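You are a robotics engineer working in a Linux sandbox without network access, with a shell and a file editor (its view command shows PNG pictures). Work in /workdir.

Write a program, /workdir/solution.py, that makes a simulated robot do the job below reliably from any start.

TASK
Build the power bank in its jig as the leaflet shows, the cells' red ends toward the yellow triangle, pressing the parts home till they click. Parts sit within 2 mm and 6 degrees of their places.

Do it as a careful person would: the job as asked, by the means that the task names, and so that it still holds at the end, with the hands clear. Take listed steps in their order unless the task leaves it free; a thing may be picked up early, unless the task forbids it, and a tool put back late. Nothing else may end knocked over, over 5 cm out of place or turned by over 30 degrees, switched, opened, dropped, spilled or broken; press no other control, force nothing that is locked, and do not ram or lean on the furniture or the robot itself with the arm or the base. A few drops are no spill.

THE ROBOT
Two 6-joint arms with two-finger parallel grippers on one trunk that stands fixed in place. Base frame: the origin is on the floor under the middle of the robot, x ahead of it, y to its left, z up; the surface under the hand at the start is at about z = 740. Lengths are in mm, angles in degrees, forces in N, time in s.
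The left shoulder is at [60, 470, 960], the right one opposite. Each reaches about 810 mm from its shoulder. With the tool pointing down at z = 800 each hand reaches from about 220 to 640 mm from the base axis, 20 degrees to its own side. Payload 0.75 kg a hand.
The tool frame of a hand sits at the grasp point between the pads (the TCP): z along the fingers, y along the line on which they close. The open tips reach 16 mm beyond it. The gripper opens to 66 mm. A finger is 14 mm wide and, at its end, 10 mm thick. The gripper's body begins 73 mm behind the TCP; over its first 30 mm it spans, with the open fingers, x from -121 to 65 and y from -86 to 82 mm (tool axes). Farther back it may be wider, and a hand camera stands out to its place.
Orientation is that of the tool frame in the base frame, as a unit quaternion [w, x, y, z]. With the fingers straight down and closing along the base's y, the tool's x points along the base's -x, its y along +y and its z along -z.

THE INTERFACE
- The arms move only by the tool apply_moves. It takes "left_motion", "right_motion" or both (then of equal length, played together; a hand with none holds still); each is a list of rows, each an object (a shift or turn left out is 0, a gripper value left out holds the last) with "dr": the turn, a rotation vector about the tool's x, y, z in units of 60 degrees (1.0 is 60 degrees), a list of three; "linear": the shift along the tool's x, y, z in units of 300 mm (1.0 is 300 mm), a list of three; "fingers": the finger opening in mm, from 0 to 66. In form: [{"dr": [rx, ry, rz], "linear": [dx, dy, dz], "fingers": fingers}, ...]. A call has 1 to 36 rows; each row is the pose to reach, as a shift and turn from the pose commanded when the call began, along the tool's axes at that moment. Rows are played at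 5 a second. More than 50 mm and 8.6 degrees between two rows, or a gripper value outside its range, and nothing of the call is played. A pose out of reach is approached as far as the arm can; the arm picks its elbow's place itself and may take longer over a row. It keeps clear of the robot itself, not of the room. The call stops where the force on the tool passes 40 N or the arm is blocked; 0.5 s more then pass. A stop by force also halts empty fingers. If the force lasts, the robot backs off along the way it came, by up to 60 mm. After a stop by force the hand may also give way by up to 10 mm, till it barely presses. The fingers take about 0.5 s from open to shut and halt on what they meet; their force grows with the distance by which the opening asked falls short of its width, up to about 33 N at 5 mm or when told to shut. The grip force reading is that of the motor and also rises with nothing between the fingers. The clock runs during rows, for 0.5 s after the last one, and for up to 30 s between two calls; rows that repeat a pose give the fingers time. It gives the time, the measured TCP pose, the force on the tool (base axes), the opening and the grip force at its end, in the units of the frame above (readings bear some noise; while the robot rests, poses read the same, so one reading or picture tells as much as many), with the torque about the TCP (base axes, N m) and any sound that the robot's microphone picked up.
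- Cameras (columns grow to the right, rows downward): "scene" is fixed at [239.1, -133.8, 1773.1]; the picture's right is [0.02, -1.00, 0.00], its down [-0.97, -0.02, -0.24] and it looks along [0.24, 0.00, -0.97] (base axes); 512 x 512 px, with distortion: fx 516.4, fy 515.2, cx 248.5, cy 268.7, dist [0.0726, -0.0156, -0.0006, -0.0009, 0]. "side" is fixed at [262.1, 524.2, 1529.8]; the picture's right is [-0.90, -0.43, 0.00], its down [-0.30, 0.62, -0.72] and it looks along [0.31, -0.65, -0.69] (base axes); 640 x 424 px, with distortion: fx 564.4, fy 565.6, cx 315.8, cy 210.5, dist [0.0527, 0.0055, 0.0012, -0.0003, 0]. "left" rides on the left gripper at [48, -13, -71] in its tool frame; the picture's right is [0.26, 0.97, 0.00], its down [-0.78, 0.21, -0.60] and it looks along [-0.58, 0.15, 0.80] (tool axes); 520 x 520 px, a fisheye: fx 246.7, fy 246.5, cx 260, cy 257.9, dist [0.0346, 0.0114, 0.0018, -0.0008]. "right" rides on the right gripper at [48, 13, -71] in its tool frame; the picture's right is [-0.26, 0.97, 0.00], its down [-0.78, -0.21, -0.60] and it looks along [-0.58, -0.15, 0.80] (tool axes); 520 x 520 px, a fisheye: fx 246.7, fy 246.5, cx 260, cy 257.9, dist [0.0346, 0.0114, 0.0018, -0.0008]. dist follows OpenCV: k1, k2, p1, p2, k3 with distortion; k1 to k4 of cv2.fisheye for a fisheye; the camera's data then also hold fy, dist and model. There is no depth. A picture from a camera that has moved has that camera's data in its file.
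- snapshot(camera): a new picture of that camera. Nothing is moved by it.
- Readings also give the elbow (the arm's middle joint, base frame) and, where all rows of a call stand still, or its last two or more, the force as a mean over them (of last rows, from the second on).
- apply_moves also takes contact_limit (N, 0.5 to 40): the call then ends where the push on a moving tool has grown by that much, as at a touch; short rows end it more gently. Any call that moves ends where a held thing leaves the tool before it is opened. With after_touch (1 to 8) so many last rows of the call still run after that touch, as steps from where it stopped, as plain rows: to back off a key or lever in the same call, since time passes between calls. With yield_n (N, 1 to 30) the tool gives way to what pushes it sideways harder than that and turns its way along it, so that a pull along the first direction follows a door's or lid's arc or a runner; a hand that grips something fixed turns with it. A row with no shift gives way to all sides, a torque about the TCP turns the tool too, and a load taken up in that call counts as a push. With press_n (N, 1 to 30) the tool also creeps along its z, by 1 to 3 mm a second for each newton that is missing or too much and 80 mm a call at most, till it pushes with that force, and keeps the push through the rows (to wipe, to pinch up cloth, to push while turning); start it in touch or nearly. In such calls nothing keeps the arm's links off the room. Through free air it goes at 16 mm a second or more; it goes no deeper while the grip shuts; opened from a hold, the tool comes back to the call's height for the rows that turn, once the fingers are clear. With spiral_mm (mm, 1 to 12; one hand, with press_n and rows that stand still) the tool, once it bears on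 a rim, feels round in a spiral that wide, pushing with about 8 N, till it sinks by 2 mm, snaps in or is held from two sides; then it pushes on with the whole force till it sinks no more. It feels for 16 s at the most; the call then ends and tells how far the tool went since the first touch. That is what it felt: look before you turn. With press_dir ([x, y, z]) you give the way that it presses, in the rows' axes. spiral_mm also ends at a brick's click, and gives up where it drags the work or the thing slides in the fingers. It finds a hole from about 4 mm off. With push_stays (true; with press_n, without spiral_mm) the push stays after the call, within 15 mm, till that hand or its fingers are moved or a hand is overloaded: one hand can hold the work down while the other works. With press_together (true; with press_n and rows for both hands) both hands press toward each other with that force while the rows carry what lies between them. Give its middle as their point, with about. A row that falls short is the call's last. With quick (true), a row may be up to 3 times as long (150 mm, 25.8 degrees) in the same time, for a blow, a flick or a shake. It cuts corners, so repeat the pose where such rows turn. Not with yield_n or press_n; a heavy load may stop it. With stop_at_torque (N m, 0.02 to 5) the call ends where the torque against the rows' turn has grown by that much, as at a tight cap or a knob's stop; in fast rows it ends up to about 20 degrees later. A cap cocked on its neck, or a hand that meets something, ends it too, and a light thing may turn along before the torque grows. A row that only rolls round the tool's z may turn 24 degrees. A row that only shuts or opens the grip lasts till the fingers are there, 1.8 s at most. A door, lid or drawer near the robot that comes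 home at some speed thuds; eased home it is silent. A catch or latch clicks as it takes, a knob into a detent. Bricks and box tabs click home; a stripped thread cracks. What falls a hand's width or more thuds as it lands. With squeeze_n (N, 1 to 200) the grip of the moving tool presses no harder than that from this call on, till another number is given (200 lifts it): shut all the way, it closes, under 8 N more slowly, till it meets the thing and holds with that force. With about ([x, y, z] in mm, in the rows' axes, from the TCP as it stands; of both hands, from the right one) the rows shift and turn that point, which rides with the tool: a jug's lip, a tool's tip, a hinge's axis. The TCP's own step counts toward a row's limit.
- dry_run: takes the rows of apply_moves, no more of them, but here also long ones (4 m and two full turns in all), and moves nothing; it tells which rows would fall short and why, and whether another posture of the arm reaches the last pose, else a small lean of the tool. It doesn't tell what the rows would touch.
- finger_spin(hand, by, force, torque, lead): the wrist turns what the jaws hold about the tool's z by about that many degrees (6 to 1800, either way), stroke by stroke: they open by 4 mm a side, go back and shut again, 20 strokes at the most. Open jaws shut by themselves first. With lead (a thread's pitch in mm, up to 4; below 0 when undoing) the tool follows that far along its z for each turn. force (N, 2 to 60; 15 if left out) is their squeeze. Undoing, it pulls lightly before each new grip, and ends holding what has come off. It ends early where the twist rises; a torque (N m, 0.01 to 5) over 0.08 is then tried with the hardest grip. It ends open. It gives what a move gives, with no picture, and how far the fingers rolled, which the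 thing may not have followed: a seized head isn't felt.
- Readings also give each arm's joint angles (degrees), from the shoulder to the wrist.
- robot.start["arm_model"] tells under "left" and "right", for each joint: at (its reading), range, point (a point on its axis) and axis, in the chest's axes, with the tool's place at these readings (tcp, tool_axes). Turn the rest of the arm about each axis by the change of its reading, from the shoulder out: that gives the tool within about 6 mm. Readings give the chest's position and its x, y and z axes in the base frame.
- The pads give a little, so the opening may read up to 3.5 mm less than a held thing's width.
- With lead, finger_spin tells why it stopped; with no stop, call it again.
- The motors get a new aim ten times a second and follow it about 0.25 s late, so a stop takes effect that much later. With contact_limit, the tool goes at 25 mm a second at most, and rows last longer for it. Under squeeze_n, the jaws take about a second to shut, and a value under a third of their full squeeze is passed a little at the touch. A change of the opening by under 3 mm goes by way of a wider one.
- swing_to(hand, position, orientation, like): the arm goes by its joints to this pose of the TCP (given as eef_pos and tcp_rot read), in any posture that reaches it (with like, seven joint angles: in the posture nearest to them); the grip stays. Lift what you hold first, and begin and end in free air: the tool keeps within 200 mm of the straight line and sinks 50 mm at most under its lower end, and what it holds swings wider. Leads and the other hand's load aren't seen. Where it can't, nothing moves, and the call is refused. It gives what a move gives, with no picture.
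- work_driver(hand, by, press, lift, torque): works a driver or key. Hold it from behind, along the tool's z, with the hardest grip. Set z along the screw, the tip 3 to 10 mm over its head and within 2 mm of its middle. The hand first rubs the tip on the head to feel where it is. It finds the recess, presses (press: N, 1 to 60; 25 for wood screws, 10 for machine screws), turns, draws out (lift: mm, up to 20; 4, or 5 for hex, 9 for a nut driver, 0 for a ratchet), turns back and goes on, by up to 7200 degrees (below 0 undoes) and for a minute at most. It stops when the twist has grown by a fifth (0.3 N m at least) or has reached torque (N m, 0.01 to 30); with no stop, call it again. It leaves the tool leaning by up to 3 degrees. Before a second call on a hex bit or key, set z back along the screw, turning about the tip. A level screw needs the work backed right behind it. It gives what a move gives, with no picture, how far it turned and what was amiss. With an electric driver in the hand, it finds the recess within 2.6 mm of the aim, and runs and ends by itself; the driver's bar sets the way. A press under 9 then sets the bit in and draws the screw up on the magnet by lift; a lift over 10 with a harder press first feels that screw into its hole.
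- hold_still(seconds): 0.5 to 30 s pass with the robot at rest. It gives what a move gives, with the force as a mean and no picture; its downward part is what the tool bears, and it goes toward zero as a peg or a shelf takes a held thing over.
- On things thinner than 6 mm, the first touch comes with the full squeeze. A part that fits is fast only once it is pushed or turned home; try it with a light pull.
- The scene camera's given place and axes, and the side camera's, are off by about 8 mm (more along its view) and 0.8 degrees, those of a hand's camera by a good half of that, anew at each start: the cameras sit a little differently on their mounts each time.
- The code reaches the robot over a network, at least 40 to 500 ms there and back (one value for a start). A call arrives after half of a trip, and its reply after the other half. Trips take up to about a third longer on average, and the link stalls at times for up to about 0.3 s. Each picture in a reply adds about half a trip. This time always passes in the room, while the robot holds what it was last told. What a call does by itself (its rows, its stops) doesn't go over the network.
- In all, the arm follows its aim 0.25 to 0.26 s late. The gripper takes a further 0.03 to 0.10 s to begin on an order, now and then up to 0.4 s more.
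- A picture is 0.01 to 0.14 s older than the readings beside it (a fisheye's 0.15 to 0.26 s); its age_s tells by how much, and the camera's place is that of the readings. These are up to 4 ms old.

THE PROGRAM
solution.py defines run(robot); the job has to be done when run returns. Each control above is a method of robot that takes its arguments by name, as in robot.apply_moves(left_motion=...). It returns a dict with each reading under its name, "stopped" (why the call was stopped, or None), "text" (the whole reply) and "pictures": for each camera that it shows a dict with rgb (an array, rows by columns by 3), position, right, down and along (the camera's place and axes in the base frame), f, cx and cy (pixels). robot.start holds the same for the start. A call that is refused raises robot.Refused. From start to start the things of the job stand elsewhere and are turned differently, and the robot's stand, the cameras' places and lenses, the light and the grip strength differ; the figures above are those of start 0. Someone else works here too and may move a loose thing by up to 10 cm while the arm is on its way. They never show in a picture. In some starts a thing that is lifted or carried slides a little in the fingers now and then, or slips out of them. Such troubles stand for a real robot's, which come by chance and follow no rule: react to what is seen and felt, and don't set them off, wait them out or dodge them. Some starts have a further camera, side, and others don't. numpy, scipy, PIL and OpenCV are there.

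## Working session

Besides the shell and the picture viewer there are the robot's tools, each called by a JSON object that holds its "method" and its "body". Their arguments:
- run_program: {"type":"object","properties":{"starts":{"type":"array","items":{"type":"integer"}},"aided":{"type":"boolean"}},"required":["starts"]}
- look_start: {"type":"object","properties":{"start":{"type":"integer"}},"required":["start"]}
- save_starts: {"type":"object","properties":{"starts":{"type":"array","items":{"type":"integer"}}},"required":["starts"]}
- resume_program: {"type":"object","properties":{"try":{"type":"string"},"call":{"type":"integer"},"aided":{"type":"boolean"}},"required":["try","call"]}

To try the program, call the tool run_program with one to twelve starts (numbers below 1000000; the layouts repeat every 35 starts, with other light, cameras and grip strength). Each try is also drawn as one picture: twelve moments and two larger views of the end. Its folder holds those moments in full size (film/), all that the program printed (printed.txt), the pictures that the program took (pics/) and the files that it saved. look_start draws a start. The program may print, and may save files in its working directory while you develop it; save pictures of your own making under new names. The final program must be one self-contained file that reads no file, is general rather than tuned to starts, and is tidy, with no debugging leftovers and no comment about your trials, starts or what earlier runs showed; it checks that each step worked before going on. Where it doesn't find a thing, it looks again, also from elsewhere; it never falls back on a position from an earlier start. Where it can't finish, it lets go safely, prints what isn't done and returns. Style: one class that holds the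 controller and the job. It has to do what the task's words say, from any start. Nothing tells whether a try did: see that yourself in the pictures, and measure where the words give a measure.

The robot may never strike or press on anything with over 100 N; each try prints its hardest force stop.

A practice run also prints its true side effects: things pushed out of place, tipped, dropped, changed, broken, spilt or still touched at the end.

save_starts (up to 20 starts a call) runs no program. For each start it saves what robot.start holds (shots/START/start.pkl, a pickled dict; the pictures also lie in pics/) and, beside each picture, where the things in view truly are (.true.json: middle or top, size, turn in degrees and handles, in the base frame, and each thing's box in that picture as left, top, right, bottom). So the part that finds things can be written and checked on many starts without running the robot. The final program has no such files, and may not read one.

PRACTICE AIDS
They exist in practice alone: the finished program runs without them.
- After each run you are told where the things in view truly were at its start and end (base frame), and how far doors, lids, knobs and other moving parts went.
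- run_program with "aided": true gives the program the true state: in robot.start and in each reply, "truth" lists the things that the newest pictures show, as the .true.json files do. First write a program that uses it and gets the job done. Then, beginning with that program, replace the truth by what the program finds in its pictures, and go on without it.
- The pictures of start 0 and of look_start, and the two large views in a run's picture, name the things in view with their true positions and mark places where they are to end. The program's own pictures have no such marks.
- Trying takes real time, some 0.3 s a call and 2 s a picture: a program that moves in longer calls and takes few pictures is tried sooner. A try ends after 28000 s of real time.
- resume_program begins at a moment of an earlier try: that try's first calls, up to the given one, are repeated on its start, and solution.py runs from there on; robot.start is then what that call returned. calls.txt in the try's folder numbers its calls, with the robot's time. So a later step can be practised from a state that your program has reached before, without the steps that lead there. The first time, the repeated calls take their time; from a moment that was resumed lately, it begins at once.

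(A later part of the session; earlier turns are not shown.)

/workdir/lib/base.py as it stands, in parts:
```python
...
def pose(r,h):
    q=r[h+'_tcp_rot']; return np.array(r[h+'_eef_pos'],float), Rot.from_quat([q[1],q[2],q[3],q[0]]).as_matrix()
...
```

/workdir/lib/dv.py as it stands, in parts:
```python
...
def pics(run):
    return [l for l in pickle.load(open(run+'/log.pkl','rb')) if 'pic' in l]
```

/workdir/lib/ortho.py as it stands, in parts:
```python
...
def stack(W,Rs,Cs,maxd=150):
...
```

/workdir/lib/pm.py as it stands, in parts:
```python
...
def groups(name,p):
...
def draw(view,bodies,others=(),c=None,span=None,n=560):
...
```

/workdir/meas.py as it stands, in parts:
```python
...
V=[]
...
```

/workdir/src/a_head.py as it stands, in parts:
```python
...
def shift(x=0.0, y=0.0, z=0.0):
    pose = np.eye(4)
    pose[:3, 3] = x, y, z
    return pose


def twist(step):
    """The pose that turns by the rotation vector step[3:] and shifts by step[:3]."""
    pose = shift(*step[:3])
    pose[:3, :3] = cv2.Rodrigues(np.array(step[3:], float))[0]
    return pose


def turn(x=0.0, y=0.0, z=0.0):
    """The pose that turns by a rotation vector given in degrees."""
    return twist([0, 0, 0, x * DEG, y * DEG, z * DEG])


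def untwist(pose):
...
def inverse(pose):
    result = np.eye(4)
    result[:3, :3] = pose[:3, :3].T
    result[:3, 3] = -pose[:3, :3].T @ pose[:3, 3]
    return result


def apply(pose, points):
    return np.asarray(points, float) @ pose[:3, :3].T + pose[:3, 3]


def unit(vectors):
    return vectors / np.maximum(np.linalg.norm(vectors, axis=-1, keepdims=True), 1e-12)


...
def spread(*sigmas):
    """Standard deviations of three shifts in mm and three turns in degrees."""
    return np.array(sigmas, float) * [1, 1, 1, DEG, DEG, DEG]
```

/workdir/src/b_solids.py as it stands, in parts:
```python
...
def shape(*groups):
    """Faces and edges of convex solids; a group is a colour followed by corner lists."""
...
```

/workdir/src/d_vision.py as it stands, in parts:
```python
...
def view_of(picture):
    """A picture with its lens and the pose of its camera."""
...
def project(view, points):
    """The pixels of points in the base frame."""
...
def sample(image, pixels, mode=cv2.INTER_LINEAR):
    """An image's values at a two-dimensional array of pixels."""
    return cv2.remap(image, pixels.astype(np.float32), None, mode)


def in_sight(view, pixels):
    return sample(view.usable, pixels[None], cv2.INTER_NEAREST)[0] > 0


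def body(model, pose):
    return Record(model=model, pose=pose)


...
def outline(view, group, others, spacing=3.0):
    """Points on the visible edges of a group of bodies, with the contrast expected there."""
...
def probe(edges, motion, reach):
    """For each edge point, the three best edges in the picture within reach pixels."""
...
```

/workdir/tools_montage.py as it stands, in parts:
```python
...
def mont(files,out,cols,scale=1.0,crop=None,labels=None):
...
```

View /workdir/v/a.png

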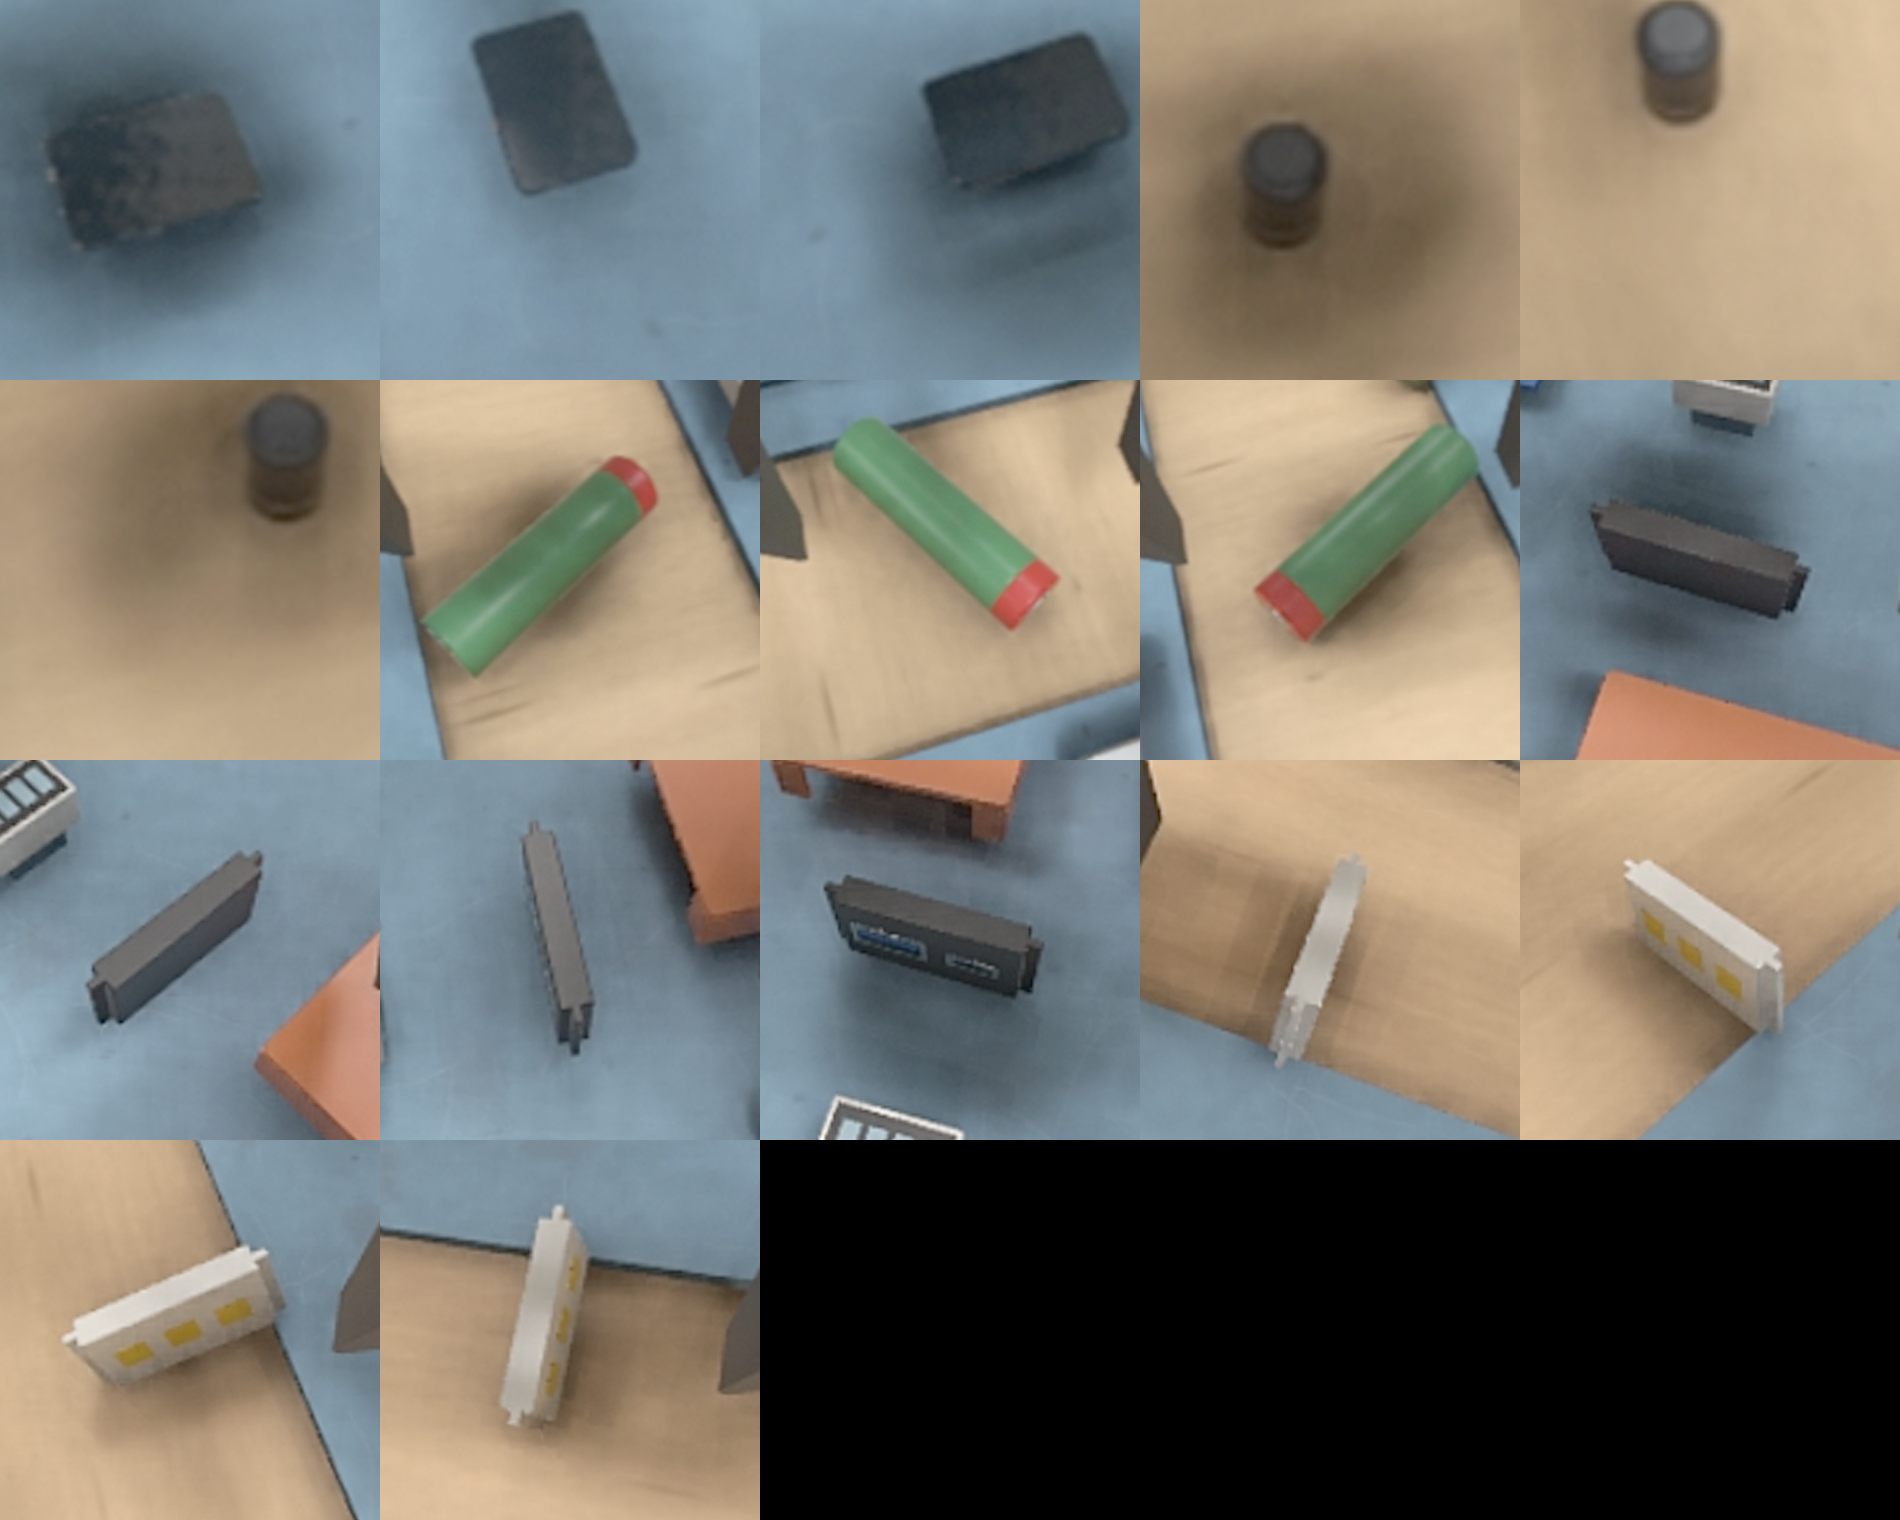

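```bash
cd /workdir && cat > /tmp/t.py <<'E'
from meas import *
PARm,POSEm,poses=pickle.load(open('meas.pkl','rb'))
for v,p in zip(V,poses):v.pose=p
B={n:body(shape(*groups(n,PARm[n])),POSEm[n]) for n in POSEm}
def rect(v,T,face):
    y,z=np.meshgrid(np.arange(-22,22,.08),np.arange(22,-3,-.08))
    X=apply(T,np.stack([np.full_like(y,3*face),y*face,z],-1))
    im=sample(v.rgb[...,::-1].copy(),project(v,X),cv2.INTER_CUBIC);im=(255*(im/255.)**.6).astype(np.uint8)
    for k in range(-20,21,5):cv2.line(im,(int((k+22)/.08),0),(int((k+22)/.08),8),(0,0,255))
    for k in range(0,21,5):cv2.line(im,(0,int((22-k)/.08)),(8,int((22-k)/.08)),(0,0,255))
    return im
ims=[]
pm=shape(*groups('panel',dict(t=3,W=17,h=18.6,tt=.8,tw=19.4,tz=18.6)))
T=POSEm['panel'];print(untwist(T))
sc=lambda v,T,f:f*unit(apply(inverse(T),v.pose[:3,3]))[0]/np.linalg.norm(v.pose[:3,3]-T[:3,3])
def ok(v,T):
    return in_sight(v,project(v,apply(T,pm.solids[0]))).all()
for f in(1,-1):
    for v in sorted([v for v in V if ok(v,T)],key=lambda v:-sc(v,T,f))[:3]:ims.append(rect(v,T,f))
tm=shape((WHITE,*groups('panel',dict(t=3,W=17,h=18.6,tt=.8,tw=19.4,tz=18.6))[0][1:]))
best=None
for yaw in range(0,180,15):
    T=shift(547,72,740)@turn(z=yaw);r=fit([V[i] for i in(8,17,26,35)],[body(tm,T)],list(B.values())+[TABLEB],T,spread(3,3,.5,.5,.5,10),reaches=(8,5,3,2))
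    if best is None or r.score>best[0]:best=(r.score,r.motion@T)
T=best[1];print(best[0],untwist(T))
for f in(1,-1):
    for v in sorted([v for v in V if ok(v,T)],key=lambda v:-sc(v,T,f))[:3]:ims.append(rect(v,T,f))
mont(ims,'v/a.png',3)
E
./py /tmp/t.py; python3 - <<'E'
import json,glob
for f in glob.glob('/workdir/shots/22/pics/*scene.true.json'):
    for t in json.load(open(f))['things']:
        if 'panel' in t['name'] or 'cell' in t['name']:print(t)
E
```

```text
[440.58  29.83 744.95   0.01   0.     3.1 ]
0.48501536835111786 [546.38  71.3  740.32   0.01   0.01   1.66]
{'name': 'lithium cell', 'centre': [557.0, -179.0, 749.0], 'size': [18.0, 65.0, 18.0], 'yaw': -97.0, 'tilt': 0, 'foot_top_z': [740.0, 758.0], 'box': [336, 149, 350, 179]}
{'name': 'lithium cell', 'centre': [394.0, -190.0, 749.0], 'size': [18.0, 65.0, 18.0], 'yaw': -152.0, 'tilt': 0, 'foot_top_z': [740.0, 758.0], 'box': [358, 227, 381, 245]}
{'name': 'lithium cell', 'centre': [325.0, -140.0, 754.0], 'size': [18.0, 65.0, 18.0], 'yaw': 44.0, 'tilt': 0, 'foot_top_z': [745.0, 763.0], 'box': [349, 253, 371, 283]}
{'name': 'lithium cell', 'centre': [652.0, -110.0, 749.0], 'size': [18.0, 65.0, 18.0], 'yaw': 98.0, 'tilt': 0, 'foot_top_z': [740.0, 758.0], 'box': [290, 118, 310, 148]}
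{'name': 'port panel', 'centre': [441.0, 30.0, 754.0], 'size': [39.0, 6.0, 19.0], 'yaw': 88.0, 'tilt': 0, 'foot_top_z': [745.0, 764.0], 'box': [257, 234, 275, 242]}
{'name': 'torch panel', 'centre': [547.0, 72.0, 752.0], 'size': [39.0, 6.0, 19.0], 'yaw': 0.0, 'tilt': 8, 'foot_top_z': [740.0, 764.0], 'box': [230, 189, 237, 208]}
```

View /workdir/v/a.png

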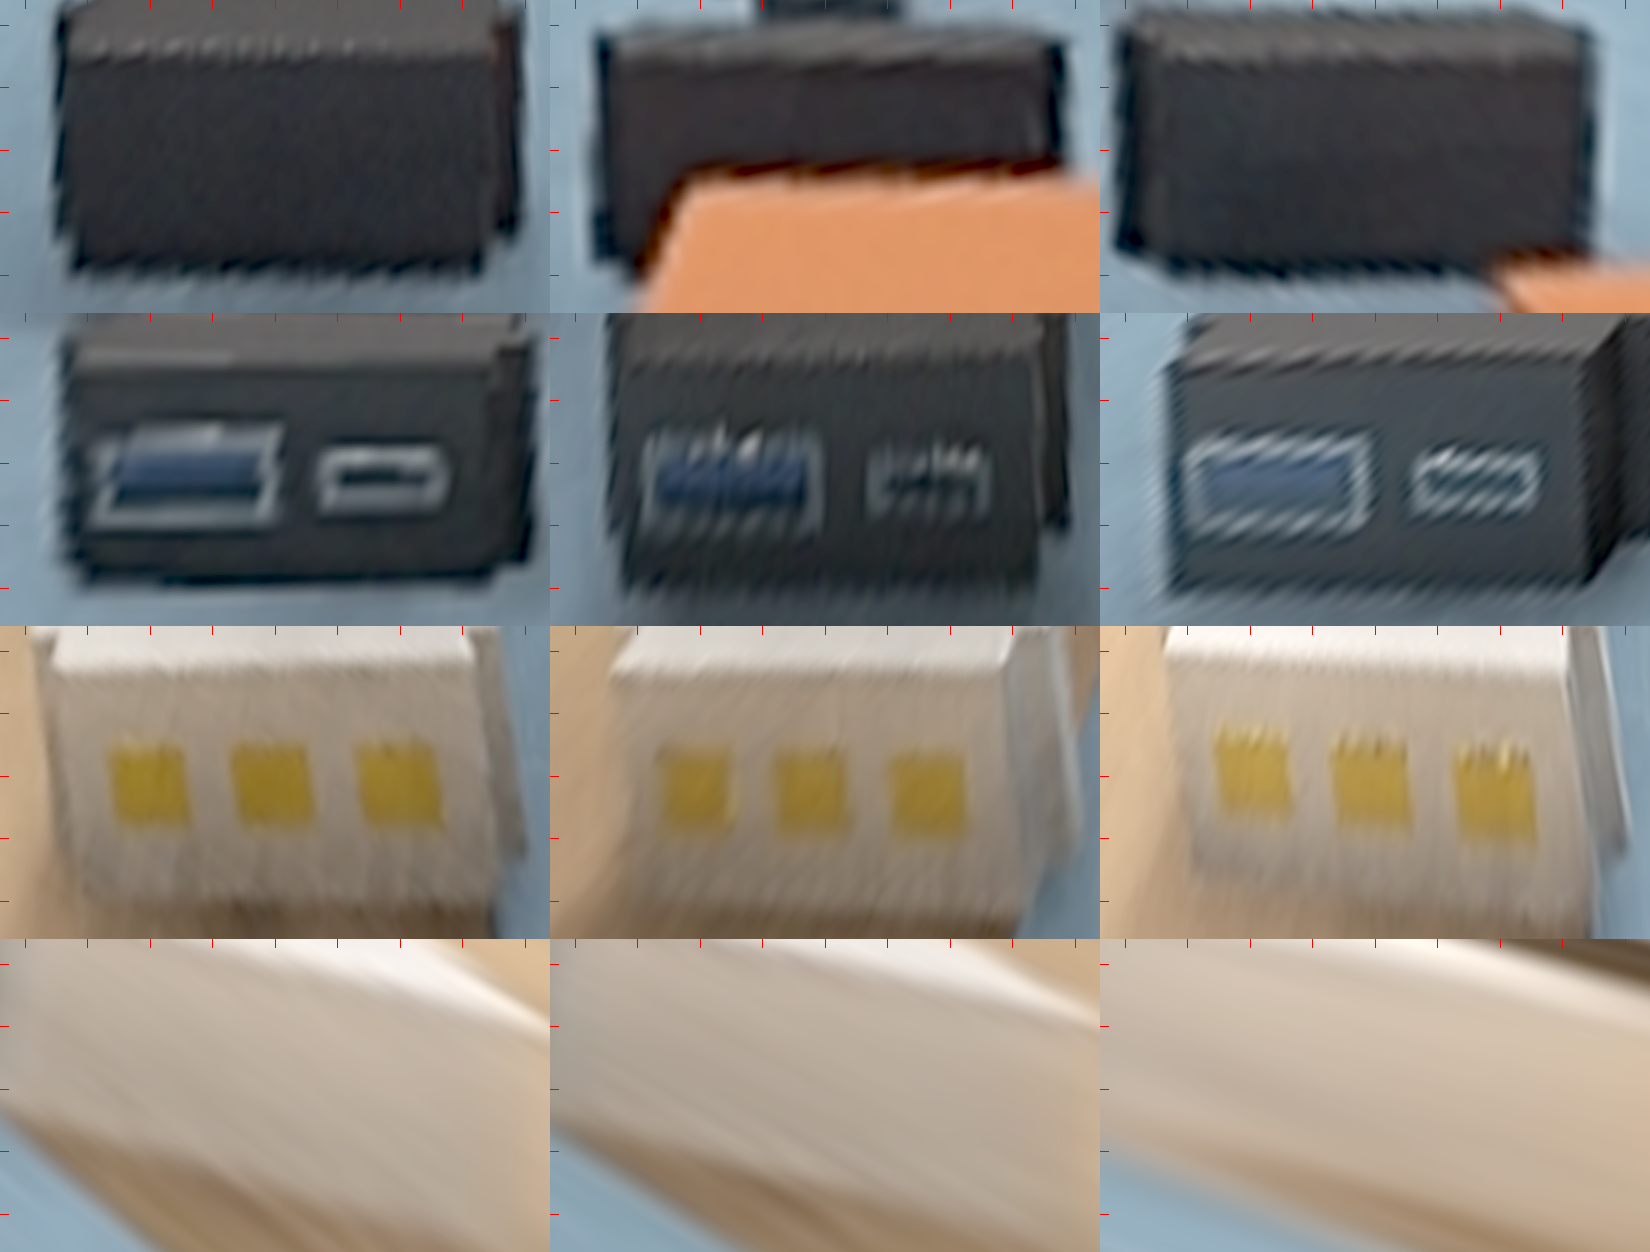

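```bash
cd /workdir && cat > /tmp/t.py <<'E'
from lib.pm import *
import lib.dv as dv
from scipy.optimize import least_squares
np.set_printoptions(precision=2,suppress=True,linewidth=200)
P=dv.pics('runs/008_start16')[:7]
M0=shift(48,-13,-71);U,_,W=np.linalg.svd(np.array([[0.2558,0.9667,0],[-0.776,0.2049,-0.5965],[-0.5765,0.1532,0.8026]]).T);M0[:3,:3]=U@W
def wedge(p):
    a,b=p[:4],p[4:8]
    pts=[(x,y,16) for x in(a[0],a[1]) for y in (a[2],a[3])]+[(x,y,-34) for x in(b[0],b[1]) for y in (b[2],b[3])]
    return np.array(pts,float)
p=np.array([-4.9,4.9,.4,1.7,-18,15.3,5.2,23.5]);m=np.array([1.64,-3.74,-2.59,0,-.007,.011])
yy,xx=np.mgrid[:520,:520];mask=((np.hypot(xx-260,yy-258)<285)&(yy<470)&(xx>4)&(xx<515)).astype(np.uint8)
G=[66,50,40,30,20,10,0]
BG=body(shape((WOOD,box(-3000,3000,-3000,3000,200,300))),np.eye(4))
rest=shape((BLACK,box(-24,17,4.8,27,-75,-34),rod((10.5,4.5),(10.5,27),axis=1,at=(15.5,0,-50))))
rest2=shape((BLACK,*[s*[1,-1,1] for s in rest.solids]))
V=[view_of(l['pic']) for l in P]
def cam(m):return shift(*m[:3])@M0@twist(np.r_[0,0,0,m[3:]])
for it,reach in enumerate((5,4,3,2,2)):
    rows=[];ims=[]
    for v,g in zip(V,G):
        v.pose=cam(m);v.usable=mask
        B=[body(shape((BLACK,wedge(p)*[1,s,1])),shift(y=s*g/2)) for s in(1,-1)];O=[body(rest,shift(y=g/2)),body(rest2,shift(y=-g/2)),BG]
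        e=outline(v,B,O,2);k=(e.points[:,2]>-30)&(e.weight>.6)
        f=probe(e,np.eye(4),reach)
        X=e.points;s=np.sign(X[:,1]);t=(16-X[:,2])/50;lo=p[:4]*(1-t[:,None])+p[4:]*t[:,None]
        u=(X[:,0]-lo[:,0])/(lo[:,1]-lo[:,0]);w=(abs(X[:,1])-g/2-lo[:,2])/(lo[:,3]-lo[:,2])
        rows.append((v,g,s[k],t[k],u[k],w[k],f.pixels[k],f.across[k],f.place[k],f.quality[k]))
        ims.append(draw(v,B,O,(0,0,-10),330,640))
    def res(x):
        o=[]
        for v,g,s,t,u,w,px,ac,pl,qu in rows:
            v.pose=cam(x[8:]);lo=x[:4]*(1-t[:,None])+x[4:8]*t[:,None]
            X=np.c_[lo[:,0]*(1-u)+lo[:,1]*u,s*(g/2+lo[:,2]*(1-w)+lo[:,3]*w),16-50*t]
            o.append((((project(v,X)-px)*ac).sum(1)-pl[:,0])*qu[:,0])
        return np.r_[np.concatenate(o),(x[0]+x[1])*20,x[11:]/.008,(x[:8]-[-4.9,4.9,.4,1.7,-18,15.3,5.2,23.5])*[3,3,1,1,.5,.5,.5,.5]]
    s=least_squares(res,np.r_[p,m],loss='soft_l1',f_scale=.4,x_scale=np.r_[np.ones(11),.01,.01,.01]);p,m=s.x[:8],s.x[8:]
    print(p,m[:3],m[3:]/DEG,np.median(abs(s.fun)))
dv.mont([ims[0],ims[3],ims[5],ims[6]],'v/a.png',2)
E
./py /tmp/t.py
```

```text
[ -4.98   4.98  -0.04   1.49 -22.26  15.     4.82  23.16] [ 0.79 -3.84 -2.48] [ 0.27 -0.14  0.49] 0.09322086959914837
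[ -4.98   4.98  -0.02   1.49 -22.58  14.99   4.84  23.18] [ 0.81 -3.89 -2.52] [ 0.27 -0.12  0.49] 0.09492650597667977
[ -4.98   4.98  -0.02   1.5  -22.59  14.99   4.85  23.19] [ 0.82 -3.89 -2.51] [ 0.26 -0.12  0.49] 0.09353049222121691
[ -4.98   4.98  -0.03   1.47 -22.7   14.86   4.88  23.52] [ 0.84 -3.91 -2.42] [ 0.22 -0.11  0.51] 0.0880938857182227
[ -4.98   4.98  -0.04   1.49 -22.73  14.83   4.89  23.62] [ 0.85 -3.91 -2.41] [ 0.22 -0.11  0.52] 0.08181900496054659
```

View /workdir/v/a.png

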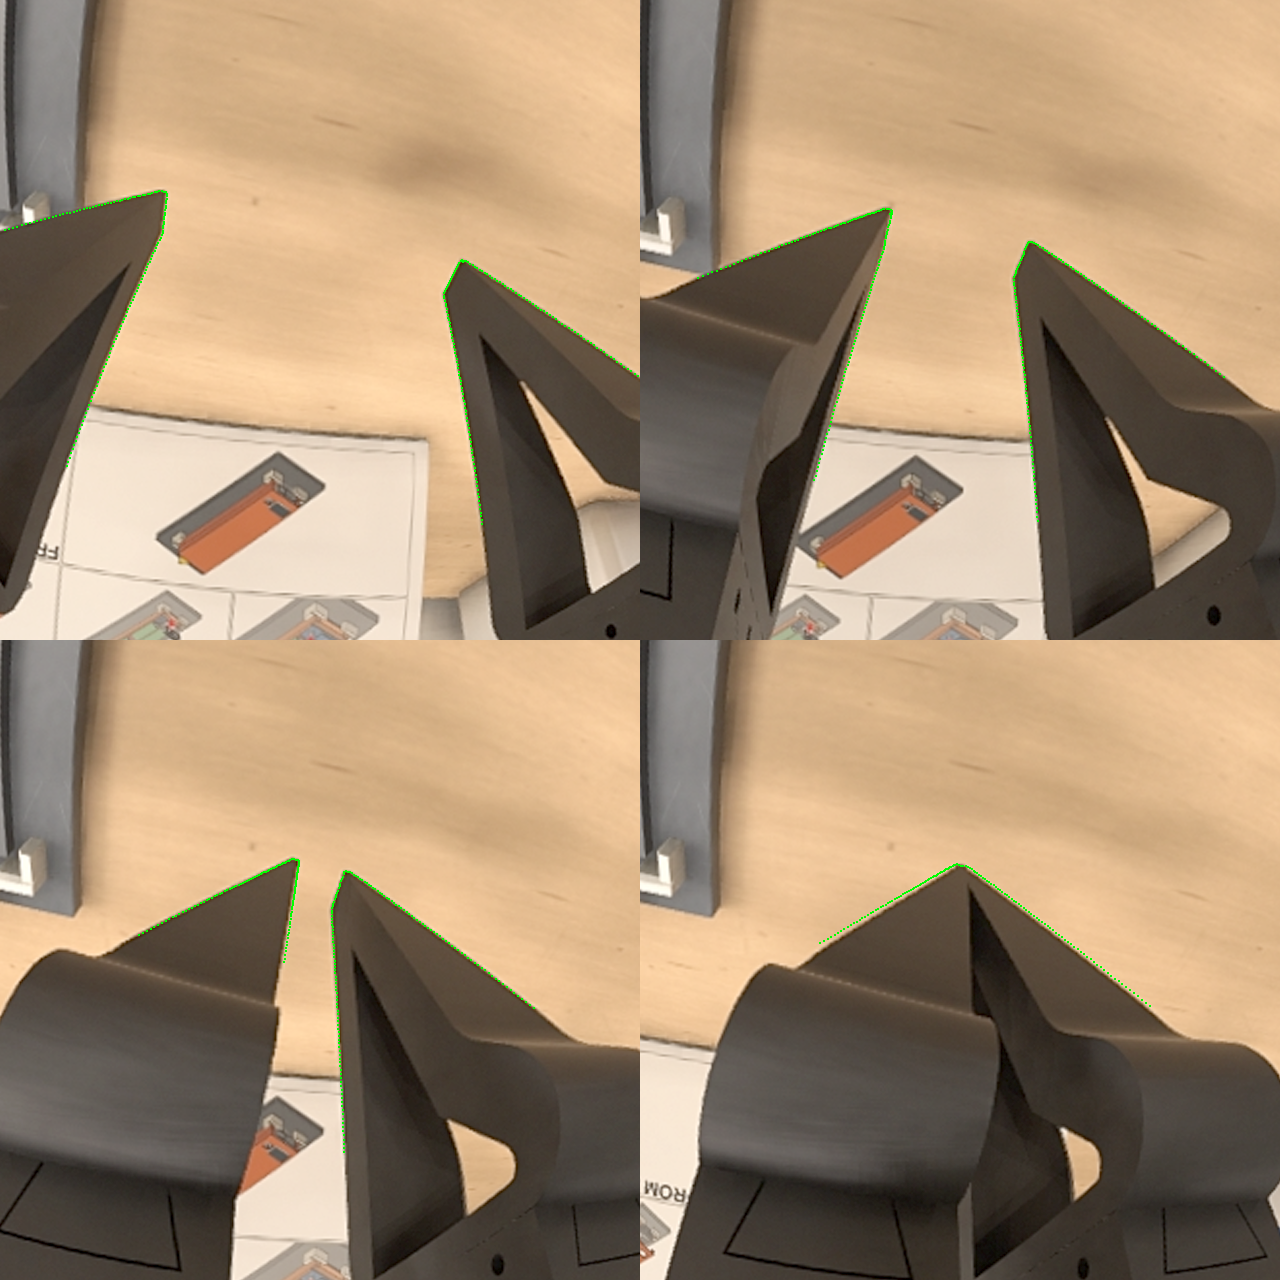

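```bash
cd /workdir
cat > /tmp/t.py <<'E'
from lib.ctl import *
np.set_printoptions(precision=2,suppress=True,linewidth=220)
L=pickle.load(open('runs/006_start21/log.pkl','rb'));h='left'
K=Kin(L[0]['r']['arm_model'][h])
for l in L:
    if 'pic' in l:continue
    r=l['r'];q=K.ik(*pose(r,h),np.radians(r[h+'_joint angles'])[IDX]);qc=K.ik(*l['cmd'][h],q);J=K.fk(q)[2];J[:3]/=1000
    if pose(r,h)[0][2]<762:print(l['tag'],pose(r,h)[0],l['cmd'][h][0]-pose(r,h)[0],np.degrees(qc-q),r[h+'_force'],r[h+'_moment'],(J[:3].T@r[h+'_force'])[[1,2,4]])
E
./py /tmp/t.py
```

```text
fine [447.5 280.1 759.7] [ 5.26 -2.24  1.59] [-0.02 -0.11 -0.19 -0.06 -1.13 -0.2 ] [-8.4, 2.7, 0.0] [-0.17, -0.27, 0.01] [1.75 3.6  1.74]
fine [448.2 279.9 756.8] [ 4.57 -2.05  1.49] [ 0.02 -0.12 -0.14 -0.13 -1.02 -0.11] [-9.6, 4.4, -0.5] [-0.17, -0.3, 0.03] [2.36 4.47 2.11]
fine [449.4 279.5 756.1] [ 3.38 -1.66 -0.81] [ 0.02  0.18 -0.15 -0.06 -0.96 -0.16] [-6.6, 2.8, 2.5] [-0.12, -0.27, -0.05] [0.38 2.43 1.43]
fine [449.5 279.5 756. ] [ 3.28 -1.66 -3.71] [ 0.02  0.56 -0.14 -0.06 -1.35 -0.04] [-5.5, 1.7, 7.1] [-0.13, -0.12, -0.03] [-1.92  0.85  1.14]
fine [449.7 279.5 755.8] [ 3.09 -1.67 -6.51] [ 0.03  0.92 -0.11 -0.06 -1.73 -0.03] [-4.5, 3.1, 13.9] [-0.18, 0.01, 0.04] [-4.93 -0.69  1.08]
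fine [449.7 279.5 755.8] [ 3.09 -1.68 -9.51] [ 0.01  1.37 -0.23  0.02 -1.96 -0.1 ] [-12.9, 6.1, 16.4] [-0.15, -0.06, -0.08] [-4.2   2.44  2.84]
fine [449.9 279.5 755.7] [  2.9   -1.69 -12.41] [ 0.02  1.75 -0.21  0.02 -2.35  0.02] [-17.1, 7.2, 24.5] [-0.13, 0.08, -0.07] [-6.85  2.49  3.69]
press [449.9 279.5 755.7] [  2.9   -1.69 -15.41] [ 0.02  2.16 -0.25  0.01 -2.73  0.25] [-15.8, 6.2, 27.3] [0.21, 0.72, -0.09] [-8.39  1.24  3.37]
press [450.  279.3 755.6] [  2.8   -1.49 -18.31] [ 0.05  2.56 -0.29 -0.14 -3.04  0.39] [-14.2, 7.0, 32.0] [0.21, 0.97, -0.06] [-10.66  -0.21   3.14]
press [450.1 281.4 756.1] [  2.7   -3.59 -21.81] [ 0.26  3.01 -0.27  0.01 -3.82  0.61] [-1.8, 1.5, 1.1] [0.16, 0.17, -0.09] [-0.01  0.71  0.46]
```

```bash
cd /workdir && cat > tab2.py <<'E'
import json,glob,numpy as np
def things(s):
    th={}
    for f in glob.glob(f'/workdir/shots/{s}/pics/*.true.json'):
        for t in json.load(open(f))['things']: th[(t['name'],tuple(t['centre']))]=t
    return list(th.values())
if __name__=='__main__':
  print(sorted({t['name'] for s in range(35) for t in things(s)}))
  for s in range(35):
    T=things(s);j=[t for t in T if 'jig' in t['name'] and 'power' in t['name'].lower()] or [t for t in T if 'jig' in t['name']]
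    o=[]
    for k,n in(('c','lithium cell'),('b','power button'),('p','port panel'),('t','torch panel')):
        for t in T:
            if t['name']==n:
                c=t['centre'];o.append('%s%d/%d%s'%(k,np.hypot(c[0]-60,c[1]-470),np.hypot(c[0]-60,c[1]+470),'*' if t['tilt']>3 else ''))
    print(s,[int(x) for x in j[0]['centre'][:2]] if j else None,' '.join(o))
E
./py tab2.py
```

```text
['charge board', 'charge indicator', 'foam pad', 'indicator window', 'lithium cell', 'lower shell', 'phone board', 'port panel', 'power bank jig', 'power bank leaflet', 'power bank parts board', 'power button', 'pressure plate', 'purple phone', 'replacement screen', 'torch panel', 'upper shell']
0 None c848/279 c984/577 c880/404 c786/375 b798/655 p938/482 t851/572
1 [415, 50] c754/409 c866/305 c990/580 c794/686 b695/678 p911/397 t917/538
2 [365, 50] c713/335 c771/292 c1011/634 c881/459 p863/535* t840/318*
3 [365, 100] c750/464 c691/399 c858/390* c685/681* b825/351 p878/620 t959/573
4 [465, 50] c912/476* c950/686 c958/539* c884/422* b902/541 p857/350 t931/619*
5 [365, 200] c836/514* c628/409 c717/641* c834/643 b676/715 p734/418 t726/374
6 [365, 200] c626/436* c692/400* c787/494 c813/672 b667/546 p721/669 t831/553
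7 [365, 100] c791/271 c873/609 c835/393 c685/635 b832/351 p690/394 t685/703
8 [365, 200] c842/617 c774/431* c669/402 c772/510* b620/693 p825/574 t551/464
9 [365, 200] c742/334* c757/473 c699/736 c835/689 b726/623 p787/648 t899/612
10 [365, 100] c761/619* c723/328 c790/570* c665/735 b640/366 p886/532 t845/423
11 [365, 200] c644/440 c689/332 c772/660* c760/477 b781/605 p594/820 t655/538
12 [365, 200] c572/461 c665/367* c752/678 c843/613 b777/446 p754/516* t616/438
13 [365, 50] c859/307 c811/632* c769/440 c923/459 b662/697 p731/589 t1015/652
14 [365, 200] c572/461 c836/634 c647/662 c718/461* b688/713 p781/589* t676/378*
15 [365, 50] c835/523 c790/436 c951/609 c856/365* b877/644 p727/655 t856/253
16 [365, 200] c568/452 c760/452 c797/657 c620/392 b808/550 p702/643 t632/554
17 [415, 0] c782/366* c742/357* c1045/590 c869/391 b993/473 p931/306 t925/403*
18 [415, 50] c953/723 c861/315 c930/569* c762/319* b1015/687 p875/400* t993/568
19 [365, 100] c970/697 c813/319 c747/377 c870/634 b673/760 p758/468 t825/389
20 [365, 200] c700/342 c719/393 c584/787 c612/455* b739/581 p758/477 t895/695
21 None c666/375 c723/328 c803/334* c820/572* b871/431 p737/434 t915/691
22 [365, 200] c817/575 c739/435 c665/423 c828/692 b706/356 p582/628 t628/728*
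23 [415, 50] c766/381 c817/311 c791/607 c964/598* b757/710 p910/671 t758/462
24 [365, 150] c658/432* c773/373 c677/693* c920/622 b755/459 p761/296 t786/584*
25 [365, 200] c634/493* c695/323 c844/575 c761/654* b776/581* p704/426* t614/392
26 [365, 200] c686/754 c641/464 c820/725 c864/609 b624/565 p668/671* t699/613
27 [365, 50] c880/592 c769/333 c723/607 c838/246 b976/542 p918/505 t878/320
28 [415, 50] c898/428* c852/280 c867/366* c792/436* b1009/672 p942/659 t822/692
29 [365, 50] c643/569 c841/243 c955/644 c714/699 b813/432 p986/532 t876/330
30 None c741/348 c803/271 c787/551 c804/370 b859/327 p942/700 t959/505
31 [365, 100] c878/464 c723/328 c813/307* c798/336* b930/611 p806/596 t833/400
32 [365, 200] c849/611 c741/494* c698/569* c642/571 b592/469 p657/690* t795/570
33 [365, 100] c659/430 c713/678 c911/570 c829/306* b857/406 p600/724 t719/403
34 [415, 50] c730/369 c786/330 c905/414 c836/368 b865/636 p651/630 t862/301
```

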